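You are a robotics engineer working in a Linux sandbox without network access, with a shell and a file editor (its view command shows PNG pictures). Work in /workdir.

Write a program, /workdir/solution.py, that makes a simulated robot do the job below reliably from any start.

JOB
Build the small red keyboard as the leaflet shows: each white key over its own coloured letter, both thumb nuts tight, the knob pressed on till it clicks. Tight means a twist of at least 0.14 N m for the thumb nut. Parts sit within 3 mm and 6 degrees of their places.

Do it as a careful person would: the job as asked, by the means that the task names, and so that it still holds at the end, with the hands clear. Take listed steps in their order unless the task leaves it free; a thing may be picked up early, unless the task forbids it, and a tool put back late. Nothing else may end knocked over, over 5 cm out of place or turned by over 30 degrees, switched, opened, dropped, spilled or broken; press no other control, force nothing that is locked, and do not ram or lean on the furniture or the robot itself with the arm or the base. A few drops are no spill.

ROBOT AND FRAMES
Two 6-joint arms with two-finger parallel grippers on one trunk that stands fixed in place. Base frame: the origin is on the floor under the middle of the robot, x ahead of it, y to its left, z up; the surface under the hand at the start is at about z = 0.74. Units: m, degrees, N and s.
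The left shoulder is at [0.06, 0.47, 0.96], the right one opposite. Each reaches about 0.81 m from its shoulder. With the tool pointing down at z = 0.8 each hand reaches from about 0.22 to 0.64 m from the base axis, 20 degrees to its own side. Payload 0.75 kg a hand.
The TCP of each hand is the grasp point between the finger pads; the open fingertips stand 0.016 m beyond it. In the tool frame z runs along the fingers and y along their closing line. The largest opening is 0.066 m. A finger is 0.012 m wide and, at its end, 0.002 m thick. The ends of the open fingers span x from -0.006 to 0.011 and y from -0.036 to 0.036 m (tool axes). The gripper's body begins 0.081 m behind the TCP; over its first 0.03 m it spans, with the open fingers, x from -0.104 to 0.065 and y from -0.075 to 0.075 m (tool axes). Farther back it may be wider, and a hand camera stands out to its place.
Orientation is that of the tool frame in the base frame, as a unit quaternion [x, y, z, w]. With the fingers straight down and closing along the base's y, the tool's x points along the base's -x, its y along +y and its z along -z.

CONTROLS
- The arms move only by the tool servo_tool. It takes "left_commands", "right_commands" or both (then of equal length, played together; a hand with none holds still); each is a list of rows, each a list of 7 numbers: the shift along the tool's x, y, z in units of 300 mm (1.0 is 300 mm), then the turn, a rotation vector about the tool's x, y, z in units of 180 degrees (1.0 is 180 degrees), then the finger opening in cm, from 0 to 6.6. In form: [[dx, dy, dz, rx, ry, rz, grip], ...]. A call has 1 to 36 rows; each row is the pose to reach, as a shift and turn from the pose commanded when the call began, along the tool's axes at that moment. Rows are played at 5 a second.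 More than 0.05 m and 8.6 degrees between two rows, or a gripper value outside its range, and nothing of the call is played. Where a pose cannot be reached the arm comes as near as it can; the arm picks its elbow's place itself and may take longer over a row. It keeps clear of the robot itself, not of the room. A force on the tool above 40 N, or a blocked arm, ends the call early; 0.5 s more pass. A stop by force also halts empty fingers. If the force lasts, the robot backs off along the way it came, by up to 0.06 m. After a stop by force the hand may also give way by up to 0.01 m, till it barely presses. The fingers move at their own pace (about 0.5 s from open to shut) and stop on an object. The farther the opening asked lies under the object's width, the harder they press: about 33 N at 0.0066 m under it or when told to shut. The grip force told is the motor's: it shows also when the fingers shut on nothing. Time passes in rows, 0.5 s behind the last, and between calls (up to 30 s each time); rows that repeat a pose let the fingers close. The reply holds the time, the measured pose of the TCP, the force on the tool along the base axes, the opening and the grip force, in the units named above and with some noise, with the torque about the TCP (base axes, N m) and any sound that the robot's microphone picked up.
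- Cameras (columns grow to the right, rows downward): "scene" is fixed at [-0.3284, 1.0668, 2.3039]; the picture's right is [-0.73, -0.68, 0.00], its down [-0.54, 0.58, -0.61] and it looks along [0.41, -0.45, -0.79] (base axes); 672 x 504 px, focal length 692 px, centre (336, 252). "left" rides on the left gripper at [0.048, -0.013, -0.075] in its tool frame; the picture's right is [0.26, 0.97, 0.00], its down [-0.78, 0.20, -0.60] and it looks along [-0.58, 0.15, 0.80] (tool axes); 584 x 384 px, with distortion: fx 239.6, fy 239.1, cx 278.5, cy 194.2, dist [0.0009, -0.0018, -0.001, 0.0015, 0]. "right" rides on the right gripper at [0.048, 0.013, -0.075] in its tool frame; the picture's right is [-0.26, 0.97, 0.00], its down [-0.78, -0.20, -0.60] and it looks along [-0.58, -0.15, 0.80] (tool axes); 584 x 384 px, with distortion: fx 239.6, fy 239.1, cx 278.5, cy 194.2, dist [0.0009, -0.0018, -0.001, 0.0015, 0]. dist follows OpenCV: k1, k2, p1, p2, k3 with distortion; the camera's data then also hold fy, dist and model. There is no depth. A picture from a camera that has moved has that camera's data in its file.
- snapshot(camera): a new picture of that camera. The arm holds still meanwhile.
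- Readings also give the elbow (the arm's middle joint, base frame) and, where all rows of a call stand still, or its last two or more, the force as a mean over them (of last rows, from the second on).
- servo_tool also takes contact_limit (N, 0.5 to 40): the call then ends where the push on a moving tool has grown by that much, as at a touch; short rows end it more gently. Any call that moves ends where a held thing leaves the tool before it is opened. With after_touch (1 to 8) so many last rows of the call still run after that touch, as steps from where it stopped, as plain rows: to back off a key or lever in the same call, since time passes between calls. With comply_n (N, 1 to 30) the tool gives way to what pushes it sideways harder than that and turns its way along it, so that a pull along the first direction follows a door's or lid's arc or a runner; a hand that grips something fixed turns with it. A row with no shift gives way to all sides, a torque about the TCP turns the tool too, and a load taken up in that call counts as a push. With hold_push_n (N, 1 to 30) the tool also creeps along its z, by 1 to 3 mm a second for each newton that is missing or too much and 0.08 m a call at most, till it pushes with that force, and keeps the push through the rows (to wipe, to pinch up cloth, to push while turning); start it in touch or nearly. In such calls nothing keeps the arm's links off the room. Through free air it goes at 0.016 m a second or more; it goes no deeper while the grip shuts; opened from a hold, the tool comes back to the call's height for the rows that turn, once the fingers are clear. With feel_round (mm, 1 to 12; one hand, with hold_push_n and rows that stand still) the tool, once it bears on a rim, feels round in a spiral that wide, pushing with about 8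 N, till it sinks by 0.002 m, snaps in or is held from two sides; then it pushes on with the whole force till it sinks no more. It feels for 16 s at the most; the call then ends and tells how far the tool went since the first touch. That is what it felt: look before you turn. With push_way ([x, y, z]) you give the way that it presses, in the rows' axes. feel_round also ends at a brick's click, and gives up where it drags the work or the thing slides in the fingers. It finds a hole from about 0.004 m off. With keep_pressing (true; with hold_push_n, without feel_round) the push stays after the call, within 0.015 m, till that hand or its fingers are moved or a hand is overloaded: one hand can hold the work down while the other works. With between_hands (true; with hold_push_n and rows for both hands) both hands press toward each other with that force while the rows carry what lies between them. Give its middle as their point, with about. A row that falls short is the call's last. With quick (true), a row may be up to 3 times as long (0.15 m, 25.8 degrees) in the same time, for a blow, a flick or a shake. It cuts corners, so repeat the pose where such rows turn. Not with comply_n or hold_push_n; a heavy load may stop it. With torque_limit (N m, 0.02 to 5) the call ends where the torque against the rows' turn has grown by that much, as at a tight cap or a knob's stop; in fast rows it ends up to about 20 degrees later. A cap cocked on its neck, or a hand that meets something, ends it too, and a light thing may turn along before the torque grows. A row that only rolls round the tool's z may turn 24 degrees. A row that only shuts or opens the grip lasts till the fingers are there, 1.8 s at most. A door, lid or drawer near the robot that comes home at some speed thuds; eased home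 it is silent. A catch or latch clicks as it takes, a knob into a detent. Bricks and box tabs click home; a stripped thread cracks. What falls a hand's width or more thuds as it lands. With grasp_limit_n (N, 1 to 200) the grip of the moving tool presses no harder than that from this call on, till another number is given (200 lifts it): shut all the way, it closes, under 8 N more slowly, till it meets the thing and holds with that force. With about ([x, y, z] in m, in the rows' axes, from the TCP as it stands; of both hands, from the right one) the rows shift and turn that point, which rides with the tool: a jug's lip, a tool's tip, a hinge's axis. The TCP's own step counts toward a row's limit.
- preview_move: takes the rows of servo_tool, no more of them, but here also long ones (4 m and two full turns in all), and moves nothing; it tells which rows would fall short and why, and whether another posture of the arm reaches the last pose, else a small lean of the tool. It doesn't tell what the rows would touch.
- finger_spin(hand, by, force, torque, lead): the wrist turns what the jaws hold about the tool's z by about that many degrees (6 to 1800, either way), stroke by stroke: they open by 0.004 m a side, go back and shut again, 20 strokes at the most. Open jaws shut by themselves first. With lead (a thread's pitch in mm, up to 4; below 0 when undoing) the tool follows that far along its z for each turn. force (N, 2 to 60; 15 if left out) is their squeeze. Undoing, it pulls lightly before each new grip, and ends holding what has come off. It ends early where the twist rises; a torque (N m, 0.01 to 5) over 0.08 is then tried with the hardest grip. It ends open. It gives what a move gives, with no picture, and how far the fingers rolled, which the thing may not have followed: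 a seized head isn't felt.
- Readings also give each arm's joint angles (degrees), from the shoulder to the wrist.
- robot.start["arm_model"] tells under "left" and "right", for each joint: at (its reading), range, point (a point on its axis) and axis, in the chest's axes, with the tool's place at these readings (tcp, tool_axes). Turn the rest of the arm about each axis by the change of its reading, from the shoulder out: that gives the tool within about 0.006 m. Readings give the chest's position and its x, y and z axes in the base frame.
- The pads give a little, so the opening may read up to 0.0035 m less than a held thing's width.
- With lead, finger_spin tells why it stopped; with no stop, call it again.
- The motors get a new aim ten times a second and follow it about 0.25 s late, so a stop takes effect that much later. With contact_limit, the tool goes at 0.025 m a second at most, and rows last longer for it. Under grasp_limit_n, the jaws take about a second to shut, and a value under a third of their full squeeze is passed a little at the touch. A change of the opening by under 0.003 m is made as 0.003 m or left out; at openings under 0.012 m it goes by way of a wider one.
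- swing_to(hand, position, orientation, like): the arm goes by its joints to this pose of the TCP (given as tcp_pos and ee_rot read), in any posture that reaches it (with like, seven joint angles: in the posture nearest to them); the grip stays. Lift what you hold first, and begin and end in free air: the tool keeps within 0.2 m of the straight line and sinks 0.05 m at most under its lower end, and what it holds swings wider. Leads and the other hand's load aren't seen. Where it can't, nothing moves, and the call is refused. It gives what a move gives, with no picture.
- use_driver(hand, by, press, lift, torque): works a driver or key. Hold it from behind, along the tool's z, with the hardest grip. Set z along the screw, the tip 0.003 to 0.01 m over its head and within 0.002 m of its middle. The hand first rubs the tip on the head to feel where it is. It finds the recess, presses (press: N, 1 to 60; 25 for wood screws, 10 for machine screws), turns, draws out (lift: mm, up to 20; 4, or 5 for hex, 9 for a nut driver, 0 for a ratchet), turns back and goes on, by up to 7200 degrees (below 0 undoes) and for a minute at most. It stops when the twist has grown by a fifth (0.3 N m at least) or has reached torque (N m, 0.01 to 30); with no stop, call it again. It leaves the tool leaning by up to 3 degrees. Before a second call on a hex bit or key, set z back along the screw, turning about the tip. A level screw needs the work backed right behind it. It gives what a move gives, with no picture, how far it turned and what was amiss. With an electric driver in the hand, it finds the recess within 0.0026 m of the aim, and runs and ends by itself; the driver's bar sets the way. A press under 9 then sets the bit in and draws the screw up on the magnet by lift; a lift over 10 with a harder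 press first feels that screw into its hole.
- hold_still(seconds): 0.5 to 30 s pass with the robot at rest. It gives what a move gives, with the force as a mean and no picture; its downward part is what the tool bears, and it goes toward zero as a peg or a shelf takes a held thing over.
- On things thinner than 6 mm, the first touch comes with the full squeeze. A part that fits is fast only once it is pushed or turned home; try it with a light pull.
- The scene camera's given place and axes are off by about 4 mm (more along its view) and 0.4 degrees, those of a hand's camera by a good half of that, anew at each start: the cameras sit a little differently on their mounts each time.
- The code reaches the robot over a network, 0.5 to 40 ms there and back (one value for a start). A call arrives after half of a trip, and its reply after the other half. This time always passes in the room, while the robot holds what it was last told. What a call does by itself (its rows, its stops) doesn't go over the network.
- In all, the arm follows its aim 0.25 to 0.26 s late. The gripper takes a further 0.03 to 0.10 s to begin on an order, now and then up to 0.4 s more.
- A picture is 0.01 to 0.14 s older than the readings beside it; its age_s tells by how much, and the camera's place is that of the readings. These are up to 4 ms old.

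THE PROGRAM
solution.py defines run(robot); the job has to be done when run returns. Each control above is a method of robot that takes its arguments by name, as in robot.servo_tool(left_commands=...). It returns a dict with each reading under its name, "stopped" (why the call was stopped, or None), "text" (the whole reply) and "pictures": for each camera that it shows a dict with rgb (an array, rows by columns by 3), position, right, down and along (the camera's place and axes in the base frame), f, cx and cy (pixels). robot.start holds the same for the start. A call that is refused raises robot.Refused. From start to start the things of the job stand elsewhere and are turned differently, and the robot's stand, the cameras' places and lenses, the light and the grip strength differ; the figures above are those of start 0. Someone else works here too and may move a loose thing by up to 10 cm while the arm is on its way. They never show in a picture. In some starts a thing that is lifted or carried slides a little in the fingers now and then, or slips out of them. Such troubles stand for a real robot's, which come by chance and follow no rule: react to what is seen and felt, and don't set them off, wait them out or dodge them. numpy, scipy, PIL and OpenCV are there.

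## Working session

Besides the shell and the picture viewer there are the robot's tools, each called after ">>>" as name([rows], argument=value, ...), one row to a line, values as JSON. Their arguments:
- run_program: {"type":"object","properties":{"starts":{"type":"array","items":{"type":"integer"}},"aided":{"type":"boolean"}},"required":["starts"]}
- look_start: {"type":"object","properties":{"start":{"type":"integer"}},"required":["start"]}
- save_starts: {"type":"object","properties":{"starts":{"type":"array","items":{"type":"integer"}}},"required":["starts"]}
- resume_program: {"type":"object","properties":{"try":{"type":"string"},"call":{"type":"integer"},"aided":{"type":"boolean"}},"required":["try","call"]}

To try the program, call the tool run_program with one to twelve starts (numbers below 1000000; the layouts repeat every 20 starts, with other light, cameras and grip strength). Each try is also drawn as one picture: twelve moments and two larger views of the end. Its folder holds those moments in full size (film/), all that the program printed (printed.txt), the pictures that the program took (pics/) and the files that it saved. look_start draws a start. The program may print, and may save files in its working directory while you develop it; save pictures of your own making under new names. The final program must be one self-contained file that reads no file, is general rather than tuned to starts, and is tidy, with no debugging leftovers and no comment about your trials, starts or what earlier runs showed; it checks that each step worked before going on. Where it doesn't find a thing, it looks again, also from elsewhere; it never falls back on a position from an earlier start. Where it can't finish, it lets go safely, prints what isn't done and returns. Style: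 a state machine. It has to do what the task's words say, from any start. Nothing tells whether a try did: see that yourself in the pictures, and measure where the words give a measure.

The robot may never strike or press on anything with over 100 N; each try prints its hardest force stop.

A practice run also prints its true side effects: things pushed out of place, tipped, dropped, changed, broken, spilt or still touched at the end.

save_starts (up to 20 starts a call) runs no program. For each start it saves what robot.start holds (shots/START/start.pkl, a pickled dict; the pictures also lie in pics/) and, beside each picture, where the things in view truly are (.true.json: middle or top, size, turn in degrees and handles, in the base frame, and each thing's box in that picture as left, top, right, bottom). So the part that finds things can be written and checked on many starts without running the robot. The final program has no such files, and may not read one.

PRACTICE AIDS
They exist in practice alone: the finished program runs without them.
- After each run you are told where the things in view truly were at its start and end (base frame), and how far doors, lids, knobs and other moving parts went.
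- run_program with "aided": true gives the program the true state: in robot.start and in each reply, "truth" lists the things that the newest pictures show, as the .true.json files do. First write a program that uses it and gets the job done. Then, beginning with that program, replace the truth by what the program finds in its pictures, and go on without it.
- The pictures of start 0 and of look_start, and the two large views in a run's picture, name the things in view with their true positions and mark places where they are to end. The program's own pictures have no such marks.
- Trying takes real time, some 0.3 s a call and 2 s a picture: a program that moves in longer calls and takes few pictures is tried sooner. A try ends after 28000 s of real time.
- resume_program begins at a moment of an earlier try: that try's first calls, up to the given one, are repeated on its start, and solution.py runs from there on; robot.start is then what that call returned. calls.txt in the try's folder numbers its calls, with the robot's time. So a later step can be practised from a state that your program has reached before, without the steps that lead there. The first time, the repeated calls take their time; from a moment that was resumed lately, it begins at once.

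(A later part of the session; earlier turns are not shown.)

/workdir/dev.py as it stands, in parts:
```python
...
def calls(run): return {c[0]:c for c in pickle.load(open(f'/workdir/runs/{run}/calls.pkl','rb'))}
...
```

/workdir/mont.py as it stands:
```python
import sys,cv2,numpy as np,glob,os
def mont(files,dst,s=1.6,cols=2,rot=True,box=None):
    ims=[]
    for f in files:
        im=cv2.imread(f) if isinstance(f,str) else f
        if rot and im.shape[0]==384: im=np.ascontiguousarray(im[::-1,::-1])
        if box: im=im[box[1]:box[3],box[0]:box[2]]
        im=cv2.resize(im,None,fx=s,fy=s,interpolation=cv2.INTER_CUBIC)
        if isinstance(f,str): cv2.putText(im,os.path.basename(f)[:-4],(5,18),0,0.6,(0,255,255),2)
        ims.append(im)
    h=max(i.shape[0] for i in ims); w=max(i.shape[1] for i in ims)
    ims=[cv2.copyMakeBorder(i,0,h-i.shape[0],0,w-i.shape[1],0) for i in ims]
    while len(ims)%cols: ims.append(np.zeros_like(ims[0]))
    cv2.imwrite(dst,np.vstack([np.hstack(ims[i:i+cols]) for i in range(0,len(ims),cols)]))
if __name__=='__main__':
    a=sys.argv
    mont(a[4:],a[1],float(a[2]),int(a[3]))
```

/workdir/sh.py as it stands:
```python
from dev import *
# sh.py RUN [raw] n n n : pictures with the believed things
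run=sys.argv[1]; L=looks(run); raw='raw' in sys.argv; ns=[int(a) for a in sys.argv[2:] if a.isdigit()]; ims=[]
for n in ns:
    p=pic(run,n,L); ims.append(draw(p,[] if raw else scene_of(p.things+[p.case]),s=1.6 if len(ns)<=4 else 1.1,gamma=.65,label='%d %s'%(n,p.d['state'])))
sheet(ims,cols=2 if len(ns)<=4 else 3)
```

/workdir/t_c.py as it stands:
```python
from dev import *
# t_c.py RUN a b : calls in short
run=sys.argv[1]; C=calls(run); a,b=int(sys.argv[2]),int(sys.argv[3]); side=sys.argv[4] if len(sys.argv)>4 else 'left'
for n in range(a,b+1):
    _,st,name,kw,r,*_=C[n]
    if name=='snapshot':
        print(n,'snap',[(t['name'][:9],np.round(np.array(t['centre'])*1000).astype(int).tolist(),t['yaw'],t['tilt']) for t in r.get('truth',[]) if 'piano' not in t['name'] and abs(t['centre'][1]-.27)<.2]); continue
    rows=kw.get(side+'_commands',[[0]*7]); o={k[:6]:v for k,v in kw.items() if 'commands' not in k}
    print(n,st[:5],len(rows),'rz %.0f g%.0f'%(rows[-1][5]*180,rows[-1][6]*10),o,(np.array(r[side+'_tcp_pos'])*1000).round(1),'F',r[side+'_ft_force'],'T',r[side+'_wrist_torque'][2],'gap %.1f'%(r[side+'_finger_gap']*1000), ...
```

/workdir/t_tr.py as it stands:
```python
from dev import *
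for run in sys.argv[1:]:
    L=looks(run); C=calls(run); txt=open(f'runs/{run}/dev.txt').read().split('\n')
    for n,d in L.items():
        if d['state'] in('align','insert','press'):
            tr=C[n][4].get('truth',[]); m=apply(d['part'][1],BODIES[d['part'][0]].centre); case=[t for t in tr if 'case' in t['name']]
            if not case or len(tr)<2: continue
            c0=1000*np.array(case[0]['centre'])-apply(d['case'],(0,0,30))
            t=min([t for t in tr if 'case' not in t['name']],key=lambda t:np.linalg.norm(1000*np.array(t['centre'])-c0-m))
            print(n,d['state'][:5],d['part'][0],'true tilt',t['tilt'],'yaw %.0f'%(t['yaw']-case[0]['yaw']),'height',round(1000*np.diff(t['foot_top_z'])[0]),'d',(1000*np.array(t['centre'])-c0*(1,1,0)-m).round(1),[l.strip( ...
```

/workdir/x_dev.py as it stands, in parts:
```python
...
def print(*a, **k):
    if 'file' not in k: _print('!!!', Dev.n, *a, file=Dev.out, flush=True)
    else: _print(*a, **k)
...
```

>>> run_program(starts=[0,1,2,3,4,7], aided=true)

```text
start 0: the program ran to its end; ended at 920 s after 448 calls; force stops 0; side effects: none; picture: runs/027_start0/film.png
truly, at the start (base frame, m): small keyboard case middle [0.418, 0.274, 0.77], turned -93.0 degrees; piano key middle [0.481, 0.628, 0.756], turned -94.0 degrees; piano key middle [0.481, -0.016, 0.756], turned -92.0 degrees; piano key middle [0.47, 0.464, 0.756], turned -94.0 degrees; piano key middle [0.512, -0.158, 0.756], turned -98.0 degrees; piano key middle [0.49, 0.728, 0.756], turned 72.0 degrees; piano key middle [0.483, 0.083, 0.756], turned -92.0 degrees; piano key middle [0.476, 0.546, 0.756], turned -94.0 degrees; wide piano key middle [0.479, -0.065, 0.756], turned -92.0 degrees; piano key middle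 [0.484, 0.669, 0.762], turned -94.0 degrees; piano key middle [0.478, 0.587, 0.762], turned -94.0 degrees; piano key middle [0.473, 0.505, 0.762], turned -94.0 degrees; piano key middle [0.482, 0.033, 0.762], turned -92.0 degrees; piano key middle [0.362, -0.1, 0.762], turned 31.0 degrees; key rail middle [0.368, 0.594, 0.753], turned -94.0 degrees; thumb nut middle [0.556, 0.045, 0.752], turned -141.0 degrees
truly, at the end (base frame, m): small keyboard case middle [0.42, 0.275, 0.77], turned -93.0 degrees; piano key middle [0.481, 0.628, 0.756], turned -94.0 degrees; piano key middle [0.481, -0.016, 0.756], turned -92.0 degrees; piano key middle [0.47, 0.464, 0.756], turned -94.0 degrees; piano key middle [0.512, -0.158, 0.756], turned -98.0 degrees; piano key middle [0.49, 0.728, 0.756], turned 72.0 degrees; piano key middle [0.483, 0.083, 0.756], turned -92.0 degrees; piano key middle [0.476, 0.546, 0.756], turned -94.0 degrees; wide piano key middle [0.479, -0.065, 0.756], turned -92.0 degrees; piano key middle [0.484, 0.669, 0.762], turned -94.0 degrees; piano key middle [0.478, 0.587, 0.762], turned -94.0 degrees; piano key middle [0.473, 0.505, 0.762], turned -94.0 degrees; piano key middle [0.482, 0.033, 0.762], turned -92.0 degrees; piano key middle [0.362, -0.1, 0.762], turned 31.0 degrees; key rail middle [0.456, 0.274, 0.783], turned -93.0 degrees; thumb nut middle [0.462, 0.381, 0.797], turned 39.0 degrees
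sim 920 calls 448 real 1195 cpu 107 left 0 troubles 2

start 1: the program ran to its end; ended at 884 s after 435 calls; force stops 0; side effects: none; picture: runs/027_start1/film.png
truly, at the start (base frame, m): small keyboard case middle [0.373, 0.279, 0.77], turned -96.0 degrees; piano key middle [0.42, 0.639, 0.756], turned -93.0 degrees; piano key middle [0.431, -0.011, 0.756], turned -70.0 degrees; piano key middle [0.44, 0.478, 0.756], turned -90.0 degrees; piano key middle [0.443, -0.173, 0.756], turned 126.0 degrees; piano key middle [0.425, 0.721, 0.756], turned -93.0 degrees; piano key middle [0.397, 0.082, 0.756], turned -70.0 degrees; piano key middle [0.415, 0.557, 0.756], turned -93.0 degrees; wide piano key middle [0.448, -0.057, 0.756], turned -70.0 degrees; piano key middle [0.423, 0.68, 0.762], turned -93.0 degrees; piano key middle [0.418, 0.598, 0.762], turned -93.0 degrees; piano key middle [0.413, 0.516, 0.762], turned -93.0 degrees; piano key middle [0.437, 0.03, 0.762], turned 112.0 degrees; piano key middle [0.508, -0.067, 0.762], turned -69.0 degrees; key rail middle [0.307, 0.604, 0.753], turned -93.0 degrees; thumb nut middle [0.304, 0.023, 0.752], turned 110.0 degrees
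truly, at the end (base frame, m): small keyboard case middle [0.372, 0.28, 0.77], turned -96.0 degrees; piano key middle [0.42, 0.639, 0.756], turned -93.0 degrees; piano key middle [0.431, -0.011, 0.756], turned -70.0 degrees; piano key middle [0.44, 0.478, 0.756], turned -90.0 degrees; piano key middle [0.443, -0.173, 0.756], turned 126.0 degrees; piano key middle [0.425, 0.721, 0.756], turned -93.0 degrees; piano key middle [0.397, 0.082, 0.756], turned -70.0 degrees; piano key middle [0.415, 0.557, 0.756], turned -93.0 degrees; wide piano key middle [0.448, -0.057, 0.756], turned -70.0 degrees; piano key middle [0.423, 0.68, 0.762], turned -93.0 degrees; piano key middle [0.418, 0.598, 0.762], turned -93.0 degrees; piano key middle [0.413, 0.516, 0.762], turned -93.0 degrees; piano key middle [0.437, 0.03, 0.762], turned 112.0 degrees; piano key middle [0.508, -0.067, 0.762], turned -69.0 degrees; key rail middle [0.409, 0.276, 0.783], turned 84.0 degrees; thumb nut middle [0.419, 0.384, 0.797], turned -120.0 degrees
sim 884 calls 435 real 1157 cpu 100 left 0 troubles 2

start 2: the program ran to its end; ended at 1183 s after 599 calls; force stops 0; side effects: none; picture: runs/027_start2/film.png
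truly, at the start (base frame, m): small keyboard case middle [0.439, 0.226, 0.77], turned -85.0 degrees; piano key middle [0.486, 0.57, 0.756], turned -98.0 degrees; piano key middle [0.485, -0.045, 0.756], turned -92.0 degrees; piano key middle [0.463, 0.408, 0.756], turned -98.0 degrees; piano key middle [0.483, -0.22, 0.756], turned -129.0 degrees; piano key middle [0.497, 0.651, 0.756], turned -98.0 degrees; piano key middle [0.489, 0.053, 0.756], turned -92.0 degrees; piano key middle [0.475, 0.489, 0.756], turned -98.0 degrees; wide piano key middle [0.483, -0.094, 0.756], turned -92.0 degrees; piano key middle [0.492, 0.611, 0.762], turned -98.0 degrees; piano key middle [0.48, 0.529, 0.762], turned -98.0 degrees; piano key middle [0.469, 0.448, 0.762], turned -98.0 degrees; piano key middle [0.487, 0.004, 0.762], turned -92.0 degrees; piano key middle [0.481, -0.143, 0.762], turned -92.0 degrees; key rail middle [0.365, 0.609, 0.753], turned 82.0 degrees; thumb nut middle [0.37, 0.015, 0.752], turned 120.0 degrees
truly, at the end (base frame, m): small keyboard case middle [0.435, 0.219, 0.77], turned -84.0 degrees; piano key middle [0.486, 0.57, 0.756], turned -98.0 degrees; piano key middle [0.485, -0.045, 0.756], turned -92.0 degrees; piano key middle [0.463, 0.408, 0.756], turned -98.0 degrees; piano key middle [0.483, -0.22, 0.756], turned -129.0 degrees; piano key middle [0.497, 0.651, 0.756], turned -98.0 degrees; piano key middle [0.489, 0.053, 0.756], turned -92.0 degrees; piano key middle [0.475, 0.489, 0.756], turned -98.0 degrees; wide piano key middle [0.483, -0.094, 0.756], turned -92.0 degrees; piano key middle [0.492, 0.611, 0.762], turned -98.0 degrees; piano key middle [0.48, 0.529, 0.762], turned -98.0 degrees; piano key middle [0.469, 0.448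, 0.762], turned -98.0 degrees; piano key middle [0.487, 0.004, 0.762], turned -92.0 degrees; piano key middle [0.481, -0.143, 0.762], turned -92.0 degrees; key rail middle [0.471, 0.223, 0.783], turned -83.0 degrees; thumb nut middle [0.46, 0.33, 0.797], turned -92.0 degrees
sim 1183 calls 599 real 1425 cpu 112 left 0 troubles 7

start 3: the program ran to its end; ended at 972 s after 466 calls; force stops 0; side effects: none; picture: runs/027_start3/film.png
truly, at the start (base frame, m): small keyboard case middle [0.376, 0.227, 0.77], turned -91.0 degrees; piano key middle [0.397, 0.589, 0.756], turned -84.0 degrees; piano key middle [0.449, -0.05, 0.756], turned -90.0 degrees; piano key middle [0.415, 0.426, 0.756], turned -84.0 degrees; piano key middle [0.448, -0.197, 0.756], turned -90.0 degrees; piano key middle [0.388, 0.671, 0.756], turned -84.0 degrees; piano key middle [0.45, 0.049, 0.756], turned -90.0 degrees; piano key middle [0.406, 0.508, 0.756], turned -84.0 degrees; wide piano key middle [0.449, -0.099, 0.756], turned -90.0 degrees; piano key middle [0.392, 0.63, 0.762], turned -84.0 degrees; piano key middle [0.413, 0.55, 0.762], turned 105.0 degrees; piano key middle [0.41, 0.467, 0.762], turned -84.0 degrees; piano key middle [0.449, -0.001, 0.762], turned -90.0 degrees; piano key middle [0.404, -0.16, 0.762], turned 92.0 degrees; key rail middle [0.291, 0.536, 0.753], turned -84.0 degrees; thumb nut middle [0.328, 0.0, 0.752], turned 178.0 degrees
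truly, at the end (base frame, m): small keyboard case middle [0.375, 0.229, 0.77], turned -91.0 degrees; piano key middle [0.397, 0.589, 0.756], turned -84.0 degrees; piano key middle [0.449, -0.05, 0.756], turned -90.0 degrees; piano key middle [0.415, 0.426, 0.756], turned -84.0 degrees; piano key middle [0.448, -0.197, 0.756], turned -90.0 degrees; piano key middle [0.388, 0.671, 0.756], turned -84.0 degrees; piano key middle [0.45, 0.049, 0.756], turned -90.0 degrees; piano key middle [0.406, 0.508, 0.756], turned -84.0 degrees; wide piano key middle [0.449, -0.099, 0.756], turned -90.0 degrees; piano key middle [0.392, 0.63, 0.762], turned -84.0 degrees; piano key middle [0.413, 0.55, 0.762], turned 105.0 degrees; piano key middle [0.41, 0.467, 0.762], turned -84.0 degrees; piano key middle [0.449, -0.001, 0.762], turned -90.0 degrees; piano key middle [0.404, -0.16, 0.762], turned 92.0 degrees; key rail middle [0.412, 0.228, 0.783], turned -91.0 degrees; thumb nut middle [0.414, 0.336, 0.797], turned 8.0 degrees
sim 972 calls 466 real 1255 cpu 123 left 0 troubles 0

start 4: the program ran to its end; ended at 985 s after 472 calls; force stops 0; side effects: none; picture: runs/027_start4/film.png
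truly, at the start (base frame, m): small keyboard case middle [0.445, 0.234, 0.77], turned -86.0 degrees; piano key middle [0.447, 0.586, 0.756], turned -86.0 degrees; piano key middle [0.486, -0.056, 0.756], turned -89.0 degrees; piano key middle [0.459, 0.423, 0.756], turned -86.0 degrees; piano key middle [0.487, -0.204, 0.756], turned -89.0 degrees; piano key middle [0.441, 0.668, 0.756], turned -86.0 degrees; piano key middle [0.484, 0.042, 0.756], turned -89.0 degrees; piano key middle [0.453, 0.505, 0.756], turned -86.0 degrees; wide piano key middle [0.486, -0.106, 0.756], turned -89.0 degrees; piano key middle [0.444, 0.627, 0.762], turned -86.0 degrees; piano key middle [0.45, 0.545, 0.762], turned -86.0 degrees; piano key middle [0.456, 0.464, 0.762], turned -86.0 degrees; piano key middle [0.507, -0.013, 0.762], turned -91.0 degrees; piano key middle [0.487, -0.155, 0.762], turned -89.0 degrees; key rail middle [0.339, 0.537, 0.753], turned -86.0 degrees; thumb nut middle [0.377, -0.01, 0.752], turned 160.0 degrees
truly, at the end (base frame, m): small keyboard case middle [0.448, 0.233, 0.77], turned -85.0 degrees; piano key middle [0.447, 0.586, 0.756], turned -86.0 degrees; piano key middle [0.486, -0.056, 0.756], turned -89.0 degrees; piano key middle [0.459, 0.423, 0.756], turned -86.0 degrees; piano key middle [0.487, -0.204, 0.756], turned -89.0 degrees; piano key middle [0.441, 0.668, 0.756], turned -86.0 degrees; piano key middle [0.484, 0.042, 0.756], turned -89.0 degrees; piano key middle [0.453, 0.505, 0.756], turned -86.0 degrees; wide piano key middle [0.486, -0.106, 0.756], turned -89.0 degrees; piano key middle [0.444, 0.627, 0.762], turned -86.0 degrees; piano key middle [0.456, 0.464, 0.762], turned -86.0 degrees; piano key middle [0.507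, -0.013, 0.762], turned -91.0 degrees; piano key middle [0.487, -0.155, 0.762], turned -89.0 degrees; key rail middle [0.484, 0.236, 0.783], turned 95.0 degrees; thumb nut middle [0.474, 0.344, 0.797], turned -55.0 degrees; thumb nut middle [0.494, 0.129, 0.797], turned -174.0 degrees
sim 985 calls 472 real 1250 cpu 101 left 0 troubles 1

start 7: the program ran to its end; ended at 975 s after 468 calls; force stops 0; side effects: none; picture: runs/027_start7/film.png
truly, at the start (base frame, m): small keyboard case middle [0.406, 0.275, 0.77], turned -91.0 degrees; piano key middle [0.42, 0.611, 0.756], turned -96.0 degrees; piano key middle [0.443, -0.004, 0.756], turned -76.0 degrees; piano key middle [0.401, 0.448, 0.756], turned -96.0 degrees; piano key middle [0.479, -0.148, 0.756], turned -76.0 degrees; piano key middle [0.429, 0.693, 0.756], turned -96.0 degrees; piano key middle [0.419, 0.091, 0.756], turned -76.0 degrees; piano key middle [0.41, 0.53, 0.756], turned -96.0 degrees; wide piano key middle [0.455, -0.052, 0.756], turned -76.0 degrees; piano key middle [0.424, 0.652, 0.762], turned -96.0 degrees; piano key middle [0.415, 0.571, 0.762], turned -96.0 degrees; piano key middle [0.406, 0.489, 0.762], turned -96.0 degrees; piano key middle [0.431, 0.043, 0.762], turned -76.0 degrees; piano key middle [0.487, -0.099, 0.762], turned 106.0 degrees; key rail middle [0.305, 0.583, 0.753], turned -96.0 degrees; thumb nut middle [0.303, 0.073, 0.752], turned 26.0 degrees
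truly, at the end (base frame, m): small keyboard case middle [0.404, 0.277, 0.77], turned -90.0 degrees; piano key middle [0.42, 0.611, 0.756], turned -96.0 degrees; piano key middle [0.443, -0.004, 0.756], turned -76.0 degrees; piano key middle [0.401, 0.448, 0.756], turned -96.0 degrees; piano key middle [0.479, -0.148, 0.756], turned -76.0 degrees; piano key middle [0.429, 0.693, 0.756], turned -96.0 degrees; piano key middle [0.419, 0.091, 0.756], turned -76.0 degrees; piano key middle [0.41, 0.53, 0.756], turned -96.0 degrees; wide piano key middle [0.455, -0.052, 0.756], turned -76.0 degrees; piano key middle [0.424, 0.652, 0.762], turned -96.0 degrees; piano key middle [0.415, 0.571, 0.762], turned -96.0 degrees; piano key middle [0.406, 0.489, 0.762], turned -96.0 degrees; piano key middle [0.431, 0.043, 0.762], turned -76.0 degrees; piano key middle [0.487, -0.099, 0.762], turned 106.0 degrees; key rail middle [0.44, 0.276, 0.783], turned 90.0 degrees; thumb nut middle [0.441, 0.385, 0.797], turned -169.0 degrees
sim 976 calls 468 real 1254 cpu 109 left 0 troubles 2
```

```bash
cd /workdir; grep -h '!!!' runs/027_start*/dev.txt | cut -c1-150; sed -n '/CHOOSE rail/,$p' runs/027_start0/dev.txt | cut -c1-170
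```

```text
!!! 289 pick: the fingers do not get down beside the part
!!! 315 thread: the part has not gone onto its pins
!!! 448 The keyboard is built.
!!! 256 pick: the fingers do not get down beside the part
!!! 282 thread: the part has not gone onto its pins
!!! 435 The keyboard is built.
!!! 152 thread: the part has not gone onto its pins
!!! 163 thread: the part has not gone onto its pins
!!! 256 run_down: the nut is not between the fingers
!!! 357 thread: the part has not gone onto its pins
!!! 371 thread: the part has not gone onto its pins
!!! 467 tighten: the nut is not between the fingers
!!! 491 tighten: the nut is not between the fingers
!!! 599 The keyboard is built.
!!! 466 The keyboard is built.
!!! 309 align: the hand does not come to rest where it should
!!! 472 The keyboard is built.
!!! 124 insert: the part has not gone onto its pins
!!! 221 run_down: the nut is not between the fingers
!!! 468 The keyboard is built.
93 CHOOSE rail
    plan rail [367.3 595.  752. ] tilt 1 left cost 1.6 tips [ 0. 65.  4.] pitch 0 open 36 
93 INSPECT
    [97] seen 0.77/209 [-0.2 -0.3 -0.   0.2  1.1 -0.1]
    plan rail [367.4 595.3 752. ] tilt 0 left cost 1.6 tips [ 0. 65.  4.] pitch 0 open 36 
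97 PICK
    [101] hover 0.01/227 [-2.4  1.2 -0.   0.  -0.1  0.4]
102 SEARCH
    forgot []
    stock 17 [('rail', [390, 575, 753], 0)]
    stock 17 []
111 CHOOSE rail
    plan rail [389.9 574.6 752.7] tilt 0 left cost 2.1 tips [  0. -65.   4.] pitch 0 open 36 
111 INSPECT
    [115] seen 0.78/207 [-0.1 -0.7 -0.7  0.2  0.1 -0.1]
    plan rail [390.  575.3 752. ] tilt 0 left cost 2.1 tips [  0. -65.   4.] pitch 0 open 36 
115 PICK
    [119] hover 0.77/229 [ 0.7 -0.6  2.1 -0.8  0.5  0.1]
    settle 2 calls 0.37
    gap 20.9 at [ 1.1  0.9  1.3 -0.3  0.3  0.6]
124 ALIGN
    [131] see_load 0.79/178 [-0.2 -0.2 -0.7  0.6  0.8  0.4]
    held True [0.8 0.5 0.3 0.8 0.6 0.4]
    [131] follow_case 0.79/301 [ 0.6  0.6  1.  -0.  -0.  -0.1]
    settle 2 calls 0.44
133 INSERT
    [136] see_load 0.78/163 [ 0.1 -0.1  0.3 -0.2  0.2  0. ]
    held True [0.8 0.7 0.7 0.9 0.4 0.4]
    off seat [ 1.7 -0.2]
138 CHECK
    [142] follow_case 0.81/295 [-0.4 -0.7  0.4 -0.  -0.   0.1]
    [142] seen_in_seat 0.70/175 [ 0.1  0.1 -0.4  0.7 -1.   0. ]
    off seat [0.2 0.9]
142 CHOOSE left thumb nut
    plan nut [557.3  45.7 753.1] tilt 0 left cost 7.4 tips [ 0.  -2.   4.5] pitch 30 open 30 rest [377.9  92.9 746. ] tilt 0
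142 INSPECT
    [145] seen 0.84/30 [-1.2 -1.5  0.2 -0.1  0.3 -0.3]
    plan nut [556.1  44.2 753.3] tilt 0 left cost 7.0 tips [ 0.  -2.   4.5] pitch 30 open 30 rest [377.9  92.1 746. ] tilt 0
145 PICK
    [150] hover 0.85/35 [ 0.7 -0.4  0.3 -0.   0.1 -0. ]
    settle 2 calls 0.64
    gap 21.6 at [ 2.5  1.4 -0.7 -0.1  0.  -0.5]
155 SET_DOWN
    [161] see_load 0.80/29 [-0.   0.7  1.  -0.2  0.1 -0. ]
    held True [ 2.7  0.   0.6  0.1 -0.2  0. ]
165 CHOOSE left thumb nut
    plan nut [377.9  92.1 752.5] tilt 0 left cost 0.0 tips [0. 0. 4.] pitch 0 open 36 
165 INSPECT
    [171] seen 0.76/36 [-1.4  0.8  0.5 -0.   0.2  0.4]
    plan nut [379.  91. 753.] tilt 0 left cost 0.0 tips [0. 0. 4.] pitch 0 open 36 
171 PICK
    [175] hover 0.71/38 [ 0.2 -0.5  0.5  0.1  0.1 -0. ]
    settle 1 calls 0.40
    gap 21.8 at [-0.8  0.1  0.3  0.2 -0.2 -0.4]
179 ALIGN
    [185] see_load 0.81/35 [-0.1  1.1  0.4  1.   0.2  0. ]
    held True [-0.   0.   0.6  0.2  1.   0. ]
    [185] follow_case 0.75/450 [-0.2  0.7  0.8  0.1 -0.   0. ]
    settle 3 calls 0.12
188 THREAD
    [191] see_load 0.81/35 [ 0.1 -0.1  0.2  0.7 -0.   0. ]
    held True [-0.3  0.1  0.8  0.2  1.6  0. ]
    off seat [0.3 1.1]
    [196] stroke [123.6 285.    8.    0.1] turned 285 False tips [ 1.5 -0.8  7.2]
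199 RUN_DOWN
    [204] stroke [125.  285.    8.    0.1] turned 285 False tips [1.2 0.1 8.2]
    [211] stroke [125.  285.    8.    0.1] turned 285 False tips [ 0.7 -0.4  7.7]
    [218] stroke [125.  285.    8.    0.1] turned 285 False tips [-0.2 -0.8  7.3]
    [225] stroke [125.  285.    8.    0.1] turned 285 False tips [-0.3 -0.4  7.1]
    [232] stroke [125.  285.    8.    0.1] turned 285 False tips [0.6 0.3 6.8]
    [239] stroke [125.  285.    8.    0.1] turned 284 False tips [-0.8 -0.4  6.2]
      [244]  stopped in row 8 (left hand): the torque grew by the amount asked; the commanded pose is now the measured one
    [246] stroke [125.  285.    8.    0.1] turned 194 True tips [-2.4 -1.5  6.2]
246 TIGHTEN
      [249]  stopped in row 14 (left hand): the torque grew by the amount asked; the commanded pose is now the measured one
    [251] stroke [-23.7  18.    1.5   0.3] turned 16 True tips [-1.7 -1.8  6.1]
    [256] stroke [-113.7   18.     1.5    0.3] turned 18 False tips [-2.8  0.6  6.2]
    [261] stroke [-23.7  18.    1.5   0.3] turned 17 False tips [-0.2  0.4  6.1]
    [266] stroke [-113.7   18.     1.5    0.3] turned 17 False tips [-1.3  0.1  6.1]
      [269]  stopped in row 13 (left hand): the torque grew by the amount asked; the commanded pose is now the measured one
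    [271] stroke [-23.7  24.    1.5   0.1] turned 15 True tips [-1.1 -0.   5.9]
272 CHECK
    [276] follow_case 0.73/457 [-2.1 -0.4  0.2  0.   0.  -0.3]
    [276] seen_in_seat 0.77/37 [ 0.1  0.2  0.3  0.6  0.1 -0. ]
    off seat [0.2 0.3]
276 CHOOSE right thumb nut
    plan nut [377.8  38.6 753.1] tilt 0 left cost 0.0 tips [0. 0. 4.] pitch 0 open 36 
276 INSPECT
    [280] seen 0.77/36 [ 0.1 -0.5  0.6  0.  -0.1  0.2]
    plan nut [378.   38.1 753.8] tilt 0 left cost 0.0 tips [0. 0. 4.] pitch 0 open 36 
280 PICK
    [284] hover 0.77/38 [ 0.2 -0.8  0.3  0.1 -0.   0. ]
    settle 4 calls 0.55
!!! 289 pick: the fingers do not get down beside the part
289 RECOVER
290 CHOOSE right thumb nut
    plan nut [377.4  38.8 754. ] tilt 0 left cost 0.5 tips [0. 0. 4.] pitch 0 open 30 
290 INSPECT
    [294] seen 0.76/36 [ 0.1  0.7 -0.  -0.1  0.  -0.1]
    plan nut [377.6  38.1 754. ] tilt 0 left cost 0.5 tips [0. 0. 4.] pitch 0 open 30 
294 PICK
    [298] hover 0.74/38 [-0.3 -0.8  0.   0.1  0.1  0. ]
    settle 2 calls 0.69
    gap 21.6 at [-2.7 -0.4 -2.4  0.2 -0.4 -0.1]
303 ALIGN
    [309] see_load 0.80/32 [0.  0.9 0.1 0.2 0.3 0. ]
    held True [-2.1  0.1 -2.3  0.3  0.2  0. ]
    [309] follow_case 0.78/440 [ 0.7  0.7  0.6 -0.   0.  -0. ]
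    settle 3 calls 0.31
312 THREAD
    [315] see_load 0.79/32 [-0.2  0.   0.3  0.9  0.4 -0. ]
    held True [-2.4  0.1 -2.   0.6  1.1  0. ]
    off seat [0.8 5. ]
!!! 315 thread: the part has not gone onto its pins
315 RECOVER
316 ALIGN
    [320] see_load 0.82/32 [-0.1  0.3 -0.2  1.   0.4  0. ]
    held True [-2.5  0.2 -2.1  1.1  2.1  0. ]
    [320] follow_case 0.77/390 [ 0.3 -0.2  0.8  0.  -0.  -0. ]
    settle 5 calls 0.61
325 THREAD
    [328] see_load 0.79/32 [-0.1  0.1 -0.   0.3  0.5 -0. ]
    held True [-2.6  0.3 -2.1  1.5  2.4  0. ]
    off seat [0.6 1.6]
    [333] stroke [124.8 285.    8.    0.1] turned 284 False tips [-0.2 -1.7 10.4]
336 RUN_DOWN
    [341] stroke [125.  285.    8.    0.1] turned 285 False tips [-0.1 -0.   6.9]
    [348] stroke [125.  285.    8.    0.1] turned 285 False tips [ 0.2 -0.5  6.7]
    [355] stroke [125.  285.    8.    0.1] turned 285 False tips [0.4 0.5 7.2]
    [362] stroke [125.  285.    8.    0.1] turned 284 False tips [0.5 1.5 7.2]
    [369] stroke [125.  285.    8.    0.1] turned 285 False tips [0.8 1.7 7.1]
    [376] stroke [125.  285.    8.    0.1] turned 285 False tips [0.6 1.7 7.5]
      [381]  stopped in row 9 (left hand): the torque grew by the amount asked; the commanded pose is now the measured one
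    [383] stroke [125.  285.    8.    0.1] turned 201 True tips [0.7 1.9 7.9]
383 TIGHTEN
    [388] stroke [-30.8  18.    1.5   0.3] turned 17 False tips [0.4 1.7 7.5]
    [393] stroke [-120.8   18.     1.5    0.3] turned 17 False tips [0.7 2.1 7.4]
    [398] stroke [-30.8  18.    1.5   0.3] turned 16 False tips [-0.2  1.6  6.7]
    [403] stroke [-120.8   18.     1.5    0.3] turned 16 False tips [0.4 1.9 6.6]
      [406]  stopped in row 4 (left hand): the torque grew by the amount asked; the commanded pose is now the measured one
    [408] stroke [-30.8  24.    1.5   0.1] turned 3 True tips [1.6 2.  6.4]
409 CHECK
    [413] follow_case 0.73/584 [ 0.6  0.6  1.   0.1 -0.   0.6]
    [413] seen_in_seat 0.78/37 [-0.3  0.2  2.   1.2 -0.2 -0. ]
    off seat [0.3 2. ]
413 CHOOSE knob
    plan knob [354.4  -5.9 757. ] tilt 0 left cost 0.0 tips [0. 0. 7.] pitch 0 open 34 
413 INSPECT
    [417] seen 0.76/51 [-0.3 -0.3  0.2 -0.4  0.3 -0.1]
    plan knob [354.2  -6.2 757.2] tilt 0 left cost 0.0 tips [0. 0. 7.] pitch 0 open 34 
417 PICK
    [422] hover 0.69/58 [-0.3 -0.4 -0.4  0.3 -0.2  0. ]
    settle 2 calls 0.49
    gap 19.9 at [-0.8  0.5 -0.8 -0.1 -0.2 -0.3]
427 ALIGN
    [432] see_load 0.76/43 [-0.6  1.2 -2.6 -2.9  0.1  0. ]
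    held True [ 1.7 -0.5 -3.4  0.1 -2.9  0. ]
    [432] follow_case 0.77/526 [-0.2 -0.1  0.8  0.1 -0.1  0.1]
    settle 4 calls 0.37
436 PRESS
      [438] snap 
    [441] see_load 0.78/42 [-0.3 -0.  -0.8 -3.2  0.5 -0. ]
    held True [ 3.2 -0.6 -4.   0.6 -6.1 -0. ]
443 CHECK
    [447] follow_case 0.80/679 [ 0.   0.   1.   0.1 -0.1  0. ]
    [447] seen_in_seat 0.84/51 [-0.  -0.1  0.7  0.2 -0.1  0. ]
    off seat [0.1 0.7]
447 CHOOSE
447 FINISH
!!! 448 The keyboard is built.
```

View /workdir/runs/027_start0/film.png

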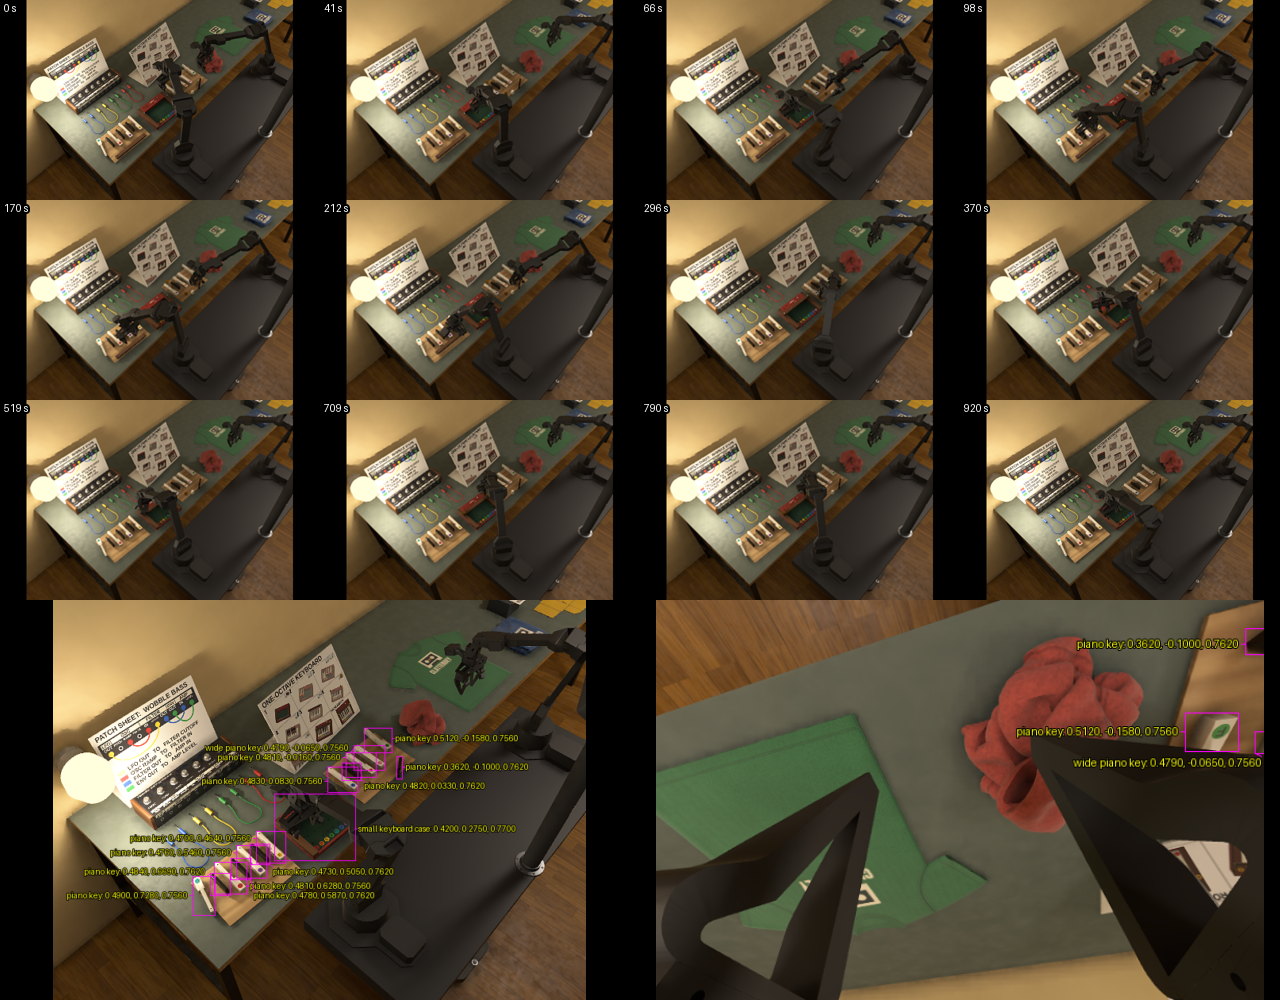

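```bash
cd /workdir && export OMP_NUM_THREADS=1 OPENBLAS_NUM_THREADS=1; cat > t_tq.py <<'E'
from dev import *
# tightening strokes in short
for run in sys.argv[1:]:
    C=calls(run); out=[]
    for n,(_,st,name,kw,r,*_) in C.items():
        if st in('tighten','run_down') and 'torque_limit' in kw and (st=='tighten' or r['stopped']):
            p=C[n-1][4]; d=np.array(r['left_tcp_pos'])-p['left_tcp_pos']
            out.append('%s%s %.0f° T%.2f>%.2f d%.0f%s'%('\n  [%d] '%n if st=='run_down' else '','*' if r['stopped'] else '',p['left_joint angles'][6]-r['left_joint angles'][6],p['left_wrist_torque'][2],r['left_wrist_torque'][2],1000*np.linalg.norm(d),' LOST' if r['left_finger_gap']<.017 else ''))
            g=p['left_grip_force']
    print(run,'grip',g,' | '.join(out))
E
python t_tq.py 027_start{0,1,2,3,4,7}; python t_c.py 027_start0 285 289;  python t_c.py 027_start0 309 316
```

```text
027_start0 grip 33.1 
  [244] * 52° T0.10>-0.15 d1 | * 16° T-0.14>0.02 d0 |  18° T0.06>0.23 d1 |  17° T-0.07>0.32 d1 |  18° T-0.04>0.26 d1 | * 15° T-0.06>-0.17 d1 | 
  [381] * 60° T0.06>-0.26 d0 |  17° T0.00>0.12 d0 |  18° T0.02>0.16 d1 |  17° T0.04>0.16 d1 |  18° T0.13>0.14 d0 | * 4° T-0.09>-0.03 d0
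027_start1 grip 31.6 
  [209] * 49° T0.09>-0.27 d0 |  17° T-0.09>0.14 d0 |  18° T0.09>0.09 d1 |  18° T0.10>0.19 d0 |  17° T0.19>0.31 d0 | * 2° T-0.09>-0.09 d0 | 
  [346] * 43° T0.09>-0.22 d0 |  17° T-0.16>0.25 d0 |  18° T0.03>0.25 d1 |  17° T0.03>0.26 d0 |  18° T0.16>0.24 d1 | * 1° T-0.06>-0.33 d0
027_start2 grip 22.3 
  [256] * 138° T0.21>-0.13 d7 LOST | 
  [272] * 24° T0.06>-0.14 d2 |  17° T-0.11>0.13 d1 |  18° T0.12>0.19 d0 |  17° T-0.11>0.18 d1 |  18° T0.19>0.19 d0 | * 22° T-0.10>-0.06 d0 | 
  [463] * 112° T0.15>-0.38 d3 | 
  [482] * 73° T0.18>-0.31 d9 |  17° T-0.10>0.16 d3 | 
  [508] * 2° T0.00>-0.19 d3 |  17° T-0.14>0.16 d4 |  17° T0.17>0.20 d2 |  17° T-0.12>0.26 d2 |  17° T0.19>0.21 d3 | * 5° T-0.13>-0.08 d1
027_start3 grip 31.0 
  [214] * 44° T0.08>-0.34 d0 |  17° T-0.05>0.33 d1 |  18° T0.10>0.25 d1 |  17° T-0.01>0.26 d0 |  17° T0.10>0.24 d1 | * 1° T-0.09>-0.18 d0 | 
  [373] * 61° T0.11>-0.33 d1 |  17° T-0.14>0.22 d1 |  18° T0.01>0.25 d0 |  17° T-0.11>0.24 d0 |  18° T0.00>0.21 d1 | * 3° T-0.18>-0.09 d0
027_start4 grip 32.7 
  [215] * 51° T0.14>-0.22 d0 |  17° T-0.11>0.25 d1 |  18° T0.10>0.23 d0 |  17° T0.03>0.20 d1 |  17° T0.05>0.24 d1 | * 19° T0.03>-0.06 d0 | 
  [375] * 79° T0.08>-0.22 d1 | * 11° T-0.10>-0.13 d1 |  18° T0.03>0.34 d1 |  17° T-0.13>0.37 d2 |  17° T0.12>0.31 d1 | * 12° T-0.13>-0.14 d0
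027_start7 grip 20.0 
  [221] * 90° T0.21>0.00 d12 LOST | 
  [237] * 18° T0.07>-0.19 d3 |  17° T0.01>0.28 d1 |  17° T0.02>0.22 d1 |  16° T-0.11>0.31 d1 |  18° T0.13>0.32 d1 | * 15° T0.04>-0.25 d1 | 
  [374] * 112° T0.15>-0.36 d4 |  17° T-0.09>0.29 d3 |  18° T0.09>0.24 d1 |  17° T-0.12>0.26 d2 |  18° T0.09>0.34 d2 | * 9° T-0.10>-0.09 d0
285 pick 9 rz -0 g36 {} [377.4  38.  782.1] F [1.2, -3.3, 2.8] T 0.03 gap 36.0 0.1 j5 -4.4  
286 pick 9 rz -0 g36 {} [376.7  38.2 782.2] F [-0.3, -0.4, 3.7] T 0.0 gap 36.0 0.0 j5 -3.4  
287 pick 9 rz 0 g36 {} [376.6  39.2 779.6] F [2.2, -3.3, 1.7] T 0.03 gap 36.0 0.0 j5 -3.7  
288 pick 9 rz 0 g36 {} [377.   39.5 780.9] F [-2.0, 0.9, 3.5] T 0.08 gap 36.0 0.2 j5 -4.2  
289 pick 6 rz -0 g36 {} [378.7  36.3 771.1] F [0.7, -0.5, 3.7] T -0.09 gap 36.0 0.1 j5 -3.9  
309 snap [('small key', [419, 276, 770], -93.0, 0), ('key rail', [455, 274, 783], -93.0, 0), ('thumb nut', [462, 381, 797], 39.0, 0)]
310 align 9 rz 1 g0 {} [449.2 166.9 822.4] F [0.7, -1.8, 2.1] T 0.06 gap 21.6 33.1 j5 124.9  
311 align 9 rz -0 g0 {} [447.9 167.7 822.9] F [0.1, -0.7, 1.8] T 0.08 gap 21.6 33.1 j5 125.0  
312 align 9 rz -0 g0 {} [448.9 167.2 824.5] F [0.7, -1.6, 2.2] T 0.05 gap 21.6 33.3 j5 125.0  
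313 threa 10 rz -0 g0 {} [449.2 166.3 821.2] F [-4.2, 1.8, 8.1] T -0.07 gap 21.6 33.0 j5 124.6  
314 threa 1 rz 0 g0 {'second': 0.5} [449.1 166.3 821. ] F [-4.7, 3.2, 8.0] T -0.08 gap 21.6 33.0 j5 124.6  
315 snap [('small key', [419, 276, 770], -93.0, 0), ('key rail', [455, 274, 783], -93.0, 0), ('thumb nut', [462, 381, 797], 39.0, 0)]
316 recov 5 rz 0 g0 {} [447.9 166.6 854.2] F [-0.8, -1.4, -5.0] T 0.02 gap 21.6 33.3 j5 124.5  
```

```bash
cd /workdir && for s in 0 1 2 3 4 7; do echo "== $s"; grep -A4 -B1 "THREAD\|INSERT" runs/027_start$s/dev.txt | grep -v "see_load\|^--\|stroke" | tr '\n' ' ' | sed 's/  */ /g; s/settle/\nsettle/g' | cut -c1-170; echo; done
```

```text
== 0
 
settle 2 calls 0.44 133 INSERT held True [0.8 0.7 0.7 0.9 0.4 0.4] off seat [ 1.7 -0.2] 138 CHECK 
settle 3 calls 0.12 188 THREAD held True [-0.3 0.1 0.8 0.2 1.6 0. ] off seat [0.3 1.1] 
settle 3 calls 0.31 312 THREAD held True [-2.4 0.1 -2. 0.6 1.1 0. ] off seat [0.8 5. ] !!! 315 thread: the part has not gone onto its pins 
settle 5 calls 0.61 325 THREAD held True [-2.6 0.3 -2.1 1.5 2.4 0. ] off seat [0.6 1.6] 

== 1
 
settle 4 calls 0.51 122 INSERT held True [ 0.5 0.4 -2.7 2.2 -0.3 -0.6] off seat [ 1.2 -0.1] 127 CHECK 
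settle 2 calls 0.25 153 THREAD held True [-0.6 0.2 2. 0. 1.5 -0.1] off seat [0.6 1.3] 
settle 2 calls 0.35 279 THREAD held True [-1.2 0.2 -0.8 0. 0.4 -0. ] off seat [0.4 5.5] !!! 282 thread: the part has not gone onto its pins 
settle 3 calls 0.22 290 THREAD held True [-1.3 0.2 -1. 0.1 0.9 -0. ] off seat [0.6 2.6] 

== 2
 
settle 3 calls 0.41 117 INSERT held True [ 1.1 0.2 3. 0.6 -0.5 0.2] off seat [ 1. -0.9] 122 CHECK 
settle 1 calls 0.35 149 THREAD held True [-0.1 0.3 0.1 0.9 2.9 0. ] off seat [3. 5.6] !!! 152 thread: the part has not gone onto its pins 
settle 3 calls 0.24 160 THREAD held True [-0.7 0.3 0.7 1. 6.4 0. ] off seat [1.5 4.2] !!! 163 thread: the part has not gone onto its pins 
settle 4 calls 0.07 200 THREAD held True [-0.7 0.2 -0.8 0.3 0.9 0. ] off seat [0.5 1.8] 
settle 5 calls 0.39 354 THREAD held True [ 1. 0.1 -0.3 -0.2 -3.7 0.1] off seat [2.8 6.4] !!! 357 thread: the part has not gone onto its pins 
settle 6 calls 0.28 368 THREAD held True [ 0.8 0.1 0. 0.1 -3.5 0.2] off seat [1.3 4.9] !!! 371 thread: the part has not gone onto its pins 
settle 3 calls 0.42 407 THREAD held True [ 0.3 0.2 -0.6 0.1 0.4 0.1] off seat [0.1 1.7] 

== 3
 
settle 7 calls 0.50 126 INSERT held True [ 0.2 0. 0.2 0.8 -0.3 -0.2] off seat [1.2 0.3] 131 CHECK 
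settle 4 calls 0.35 158 THREAD held True [-1.1 -0.1 0.1 0.4 5. -0. ] off seat [0.3 1.2] 
settle 6 calls 0.48 317 THREAD held True [-1.3 -0.2 -0. 0.2 1.1 -0. ] off seat [0.4 2. ] 

== 4
 
settle 5 calls 0.30 123 INSERT held True [ 0.4 0.4 -0.5 0.8 0.7 0. ] off seat [ 0.7 -0.1] 128 CHECK 
settle 4 calls 0.54 159 THREAD held True [-0.5 0.5 2.2 0.7 1.4 0.1] off seat [0.4 1.4] 
settle 5 calls 0.22 319 THREAD held True [-0.6 0.4 -2.1 0.5 1.9 0. ] off seat [0.2 1.5] 

== 7
 
settle 2 calls 0.46 121 INSERT held True [-0.4 1. 5.6 0.2 0.1 -0.3] off seat [ 4.2 17.5] !!! 124 insert: the part has not gone onto its pins 
settle 6 calls 0.59 135 INSERT held True [-0.1 0.9 5. 0. 0. -0.3] off seat [ 0.8 -0.1] 140 CHECK 
settle 2 calls 0.35 165 THREAD held True [-0.9 1. 0.5 0.8 1.5 -0. ] off seat [0.1 0.7] 
settle 1 calls 0.16 318 THREAD held True [-3.8 0.8 -1.2 -0.1 1.5 0.1] off seat [0.5 2.1] 
```

```bash
cd /workdir && export OMP_NUM_THREADS=1 OPENBLAS_NUM_THREADS=1; for s in 1 2 7; do python t_tr.py 027_start$s | grep rail | cut -c1-200; done; sed -n '/CHOOSE rail/,/CHOOSE left/p' runs/027_start7/dev.txt | cut -c1-150; grep -n -B8 "does not come to rest" runs/027_start4/dev.txt | cut -c1-150; python t_c.py 027_start4 295 310; python sh.py 027_start7 119 124 129 138
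```

```text
118 align rail true tilt 1 yaw 180 height 17 d [-0.3 -0.1  0.3] ['see_load 0.78/166 [-0.2 -0.4 -0.5 -0.5 -0.7 -0.1]']
125 inser rail true tilt 2 yaw 180 height 23 d [-0.9  0.4 -2.6] ['see_load 0.79/148 [-0.1 -0.4 -2.1  0.8 -1.5 -0.5]']
114 align rail true tilt 0 yaw 0 height 16 d [ 1.1 -0.   1.2] ['see_load 0.81/172 [ 0.3 -0.9  1.7  0.6 -0.5  0.3]']
120 inser rail true tilt 1 yaw -1 height 16 d [ 0.3  1.4 -0.3] ['see_load 0.83/161 [-0.1 -0.  -0.2 -0.1 -0.2 -0.1]']
119 align rail true tilt 1 yaw 180 height 18 d [-0.1 -1.8 -1.4] ['see_load 0.77/151 [-1.1 -0.4 -0.8 -0.9  0.1 -0.1]']
124 inser rail true tilt 0 yaw 179 height 15 d [-0.3 -1.6  4.7] ['see_load 0.75/152 [-0.3  0.8  6.2  0.8 -0.3 -0.2]']
129 align rail true tilt 1 yaw 180 height 17 d [ 0.2 -2.2 -1.3] ['see_load 0.76/156 [ 0.  -0.4 -0.2 -0.3  0.1 -0.1]']
138 inser rail true tilt 1 yaw 180 height 14 d [ 0.2 -1.7 -1.4] ['see_load 0.79/151 [ 0.1  0.  -0.5  0.3  0.   0.1]']
98 CHOOSE rail
    plan rail [302.7 582.2 753.3] tilt 0 left cost 1.6 tips [ 0. 65.  4.] pitch 0 open 36 
98 INSPECT
    [101] seen 0.77/211 [ 0.  -0.  -0.6 -0.   0.2 -0.1]
    plan rail [302.7 582.2 752.7] tilt 0 left cost 1.5 tips [ 0. 65.  4.] pitch 0 open 36 
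101 PICK
    [105] hover 0.78/231 [-0.2 -0.1  1.7  0.8 -0.6  0.2]
    settle 3 calls 0.69
    gap 21.2 at [ 0.   0.3  0.2 -0.1  0.1  0.5]
111 ALIGN
    [119] see_load 0.77/151 [-1.1 -0.4 -0.8 -0.9  0.1 -0.1]
    held True [ 0.2  0.9 -1.5 -0.1  0.9 -0.1]
    [119] follow_case 0.80/388 [ 0.1 -0.4  0.6 -0.  -0.1 -0.2]
    settle 2 calls 0.46
121 INSERT
    [124] see_load 0.75/152 [-0.3  0.8  6.2  0.8 -0.3 -0.2]
    held True [-0.4  1.   5.6  0.2  0.1 -0.3]
    off seat [ 4.2 17.5]
!!! 124 insert: the part has not gone onto its pins
124 RECOVER
125 ALIGN
    [129] see_load 0.76/156 [ 0.  -0.4 -0.2 -0.3  0.1 -0.1]
    held True [-0.1  0.9  5.1  0.1  0.3 -0.4]
    [129] follow_case 0.80/351 [-0.2 -0.1  0.5 -0.  -0.1  0. ]
    settle 6 calls 0.59
135 INSERT
    [138] see_load 0.79/151 [ 0.1  0.  -0.5  0.3  0.   0.1]
    held True [-0.1  0.9  5.   0.   0.  -0.3]
    off seat [ 0.8 -0.1]
140 CHECK
    [144] follow_case 0.80/300 [ 0.1  0.5  0.7 -0.  -0.   0.2]
    [144] seen_in_seat 0.63/177 [-0.1 -0.  -2.1 -1.8 -0.7 -0.3]
    off seat [0.7 1.2]
144 CHOOSE left thumb nut
85-278 PICK
86-    [282] hover 0.74/38 [ 0.2 -0.3  0.4  0.  -0.1  0. ]
87-    settle 4 calls 0.16
88-    gap 21.6 at [-0.2 -0.5 -2.3 -0.   0.2  0.3]
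89-289 ALIGN
90-    [295] see_load 0.79/35 [0.3 0.  0.4 0.7 0.1 0. ]
91-    held True [-0.4  0.4 -1.9  0.1  0.7  0. ]
92-    [295] follow_case 0.78/471 [1.1 0.4 0.5 0.  0.  0.2]
93:!!! 309 align: the hand does not come to rest where it should
295 snap [('small key', [445, 235, 770], -86.0, 0), ('key rail', [481, 237, 783], 94.0, 0), ('thumb nut', [474, 345, 797], -57.0, 0)]
296 align 9 rz 0 g0 {} [486.9 126.6 823.4] F [0.8, -2.6, 1.6] T 0.09 gap 21.6 33.1 j5 124.9  
297 align 9 rz -0 g0 {} [488.7 128.3 822.1] F [1.2, -1.7, 2.2] T 0.06 gap 21.6 32.7 j5 124.8  
298 align 9 rz -0 g0 {} [487.  128.  822.9] F [-2.6, 0.9, 2.4] T 0.08 gap 21.6 33.6 j5 124.8  
299 align 9 rz 0 g0 {} [487.4 128.3 823.7] F [0.5, -1.3, 3.2] T 0.03 gap 21.6 33.2 j5 124.9  
300 align 9 rz -0 g0 {} [486.7 129.3 821.4] F [-8.7, 5.6, 2.8] T 0.07 gap 21.6 32.8 j5 125.1  
301 align 9 rz 0 g0 {} [488.7 128.4 823.6] F [2.6, -2.2, 2.5] T 0.08 gap 21.6 33.1 j5 124.6  
302 align 9 rz -0 g0 {} [488.7 127.  823.9] F [2.0, -1.9, 2.0] T 0.04 gap 21.6 33.4 j5 125.1  
303 align 9 rz 0 g0 {} [488.1 126.8 822.4] F [2.0, -2.8, 2.0] T 0.07 gap 21.6 32.7 j5 124.8  
304 align 9 rz -0 g0 {} [486.8 128.  822.7] F [-4.9, 2.2, 1.0] T 0.06 gap 21.6 32.9 j5 124.9  
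305 align 9 rz 0 g0 {} [488.8 127.5 824.4] F [0.9, -1.8, 2.8] T 0.07 gap 21.6 33.5 j5 124.8  
306 align 9 rz -0 g0 {} [487.8 129.1 823.2] F [0.6, -2.0, 1.6] T 0.04 gap 21.6 32.7 j5 124.9  
307 align 9 rz 0 g0 {} [486.7 129.3 821.5] F [-7.5, 6.3, 1.4] T 0.06 gap 21.6 33.1 j5 124.8  
308 align 9 rz -0 g0 {} [489.5 127.1 824.2] F [0.6, -1.7, 2.6] T 0.07 gap 21.6 33.0 j5 124.7  
309 align 9 rz -0 g0 {} [488.5 127.1 824.2] F [1.7, -2.6, 2.9] T 0.05 gap 21.6 33.5 j5 125.0  
310 recov 4 rz 0 g0 {} [486.3 128.4 852.2] F [-0.3, -0.7, -5.9] T 0.01 gap 21.6 33.4 j5 124.9  
```

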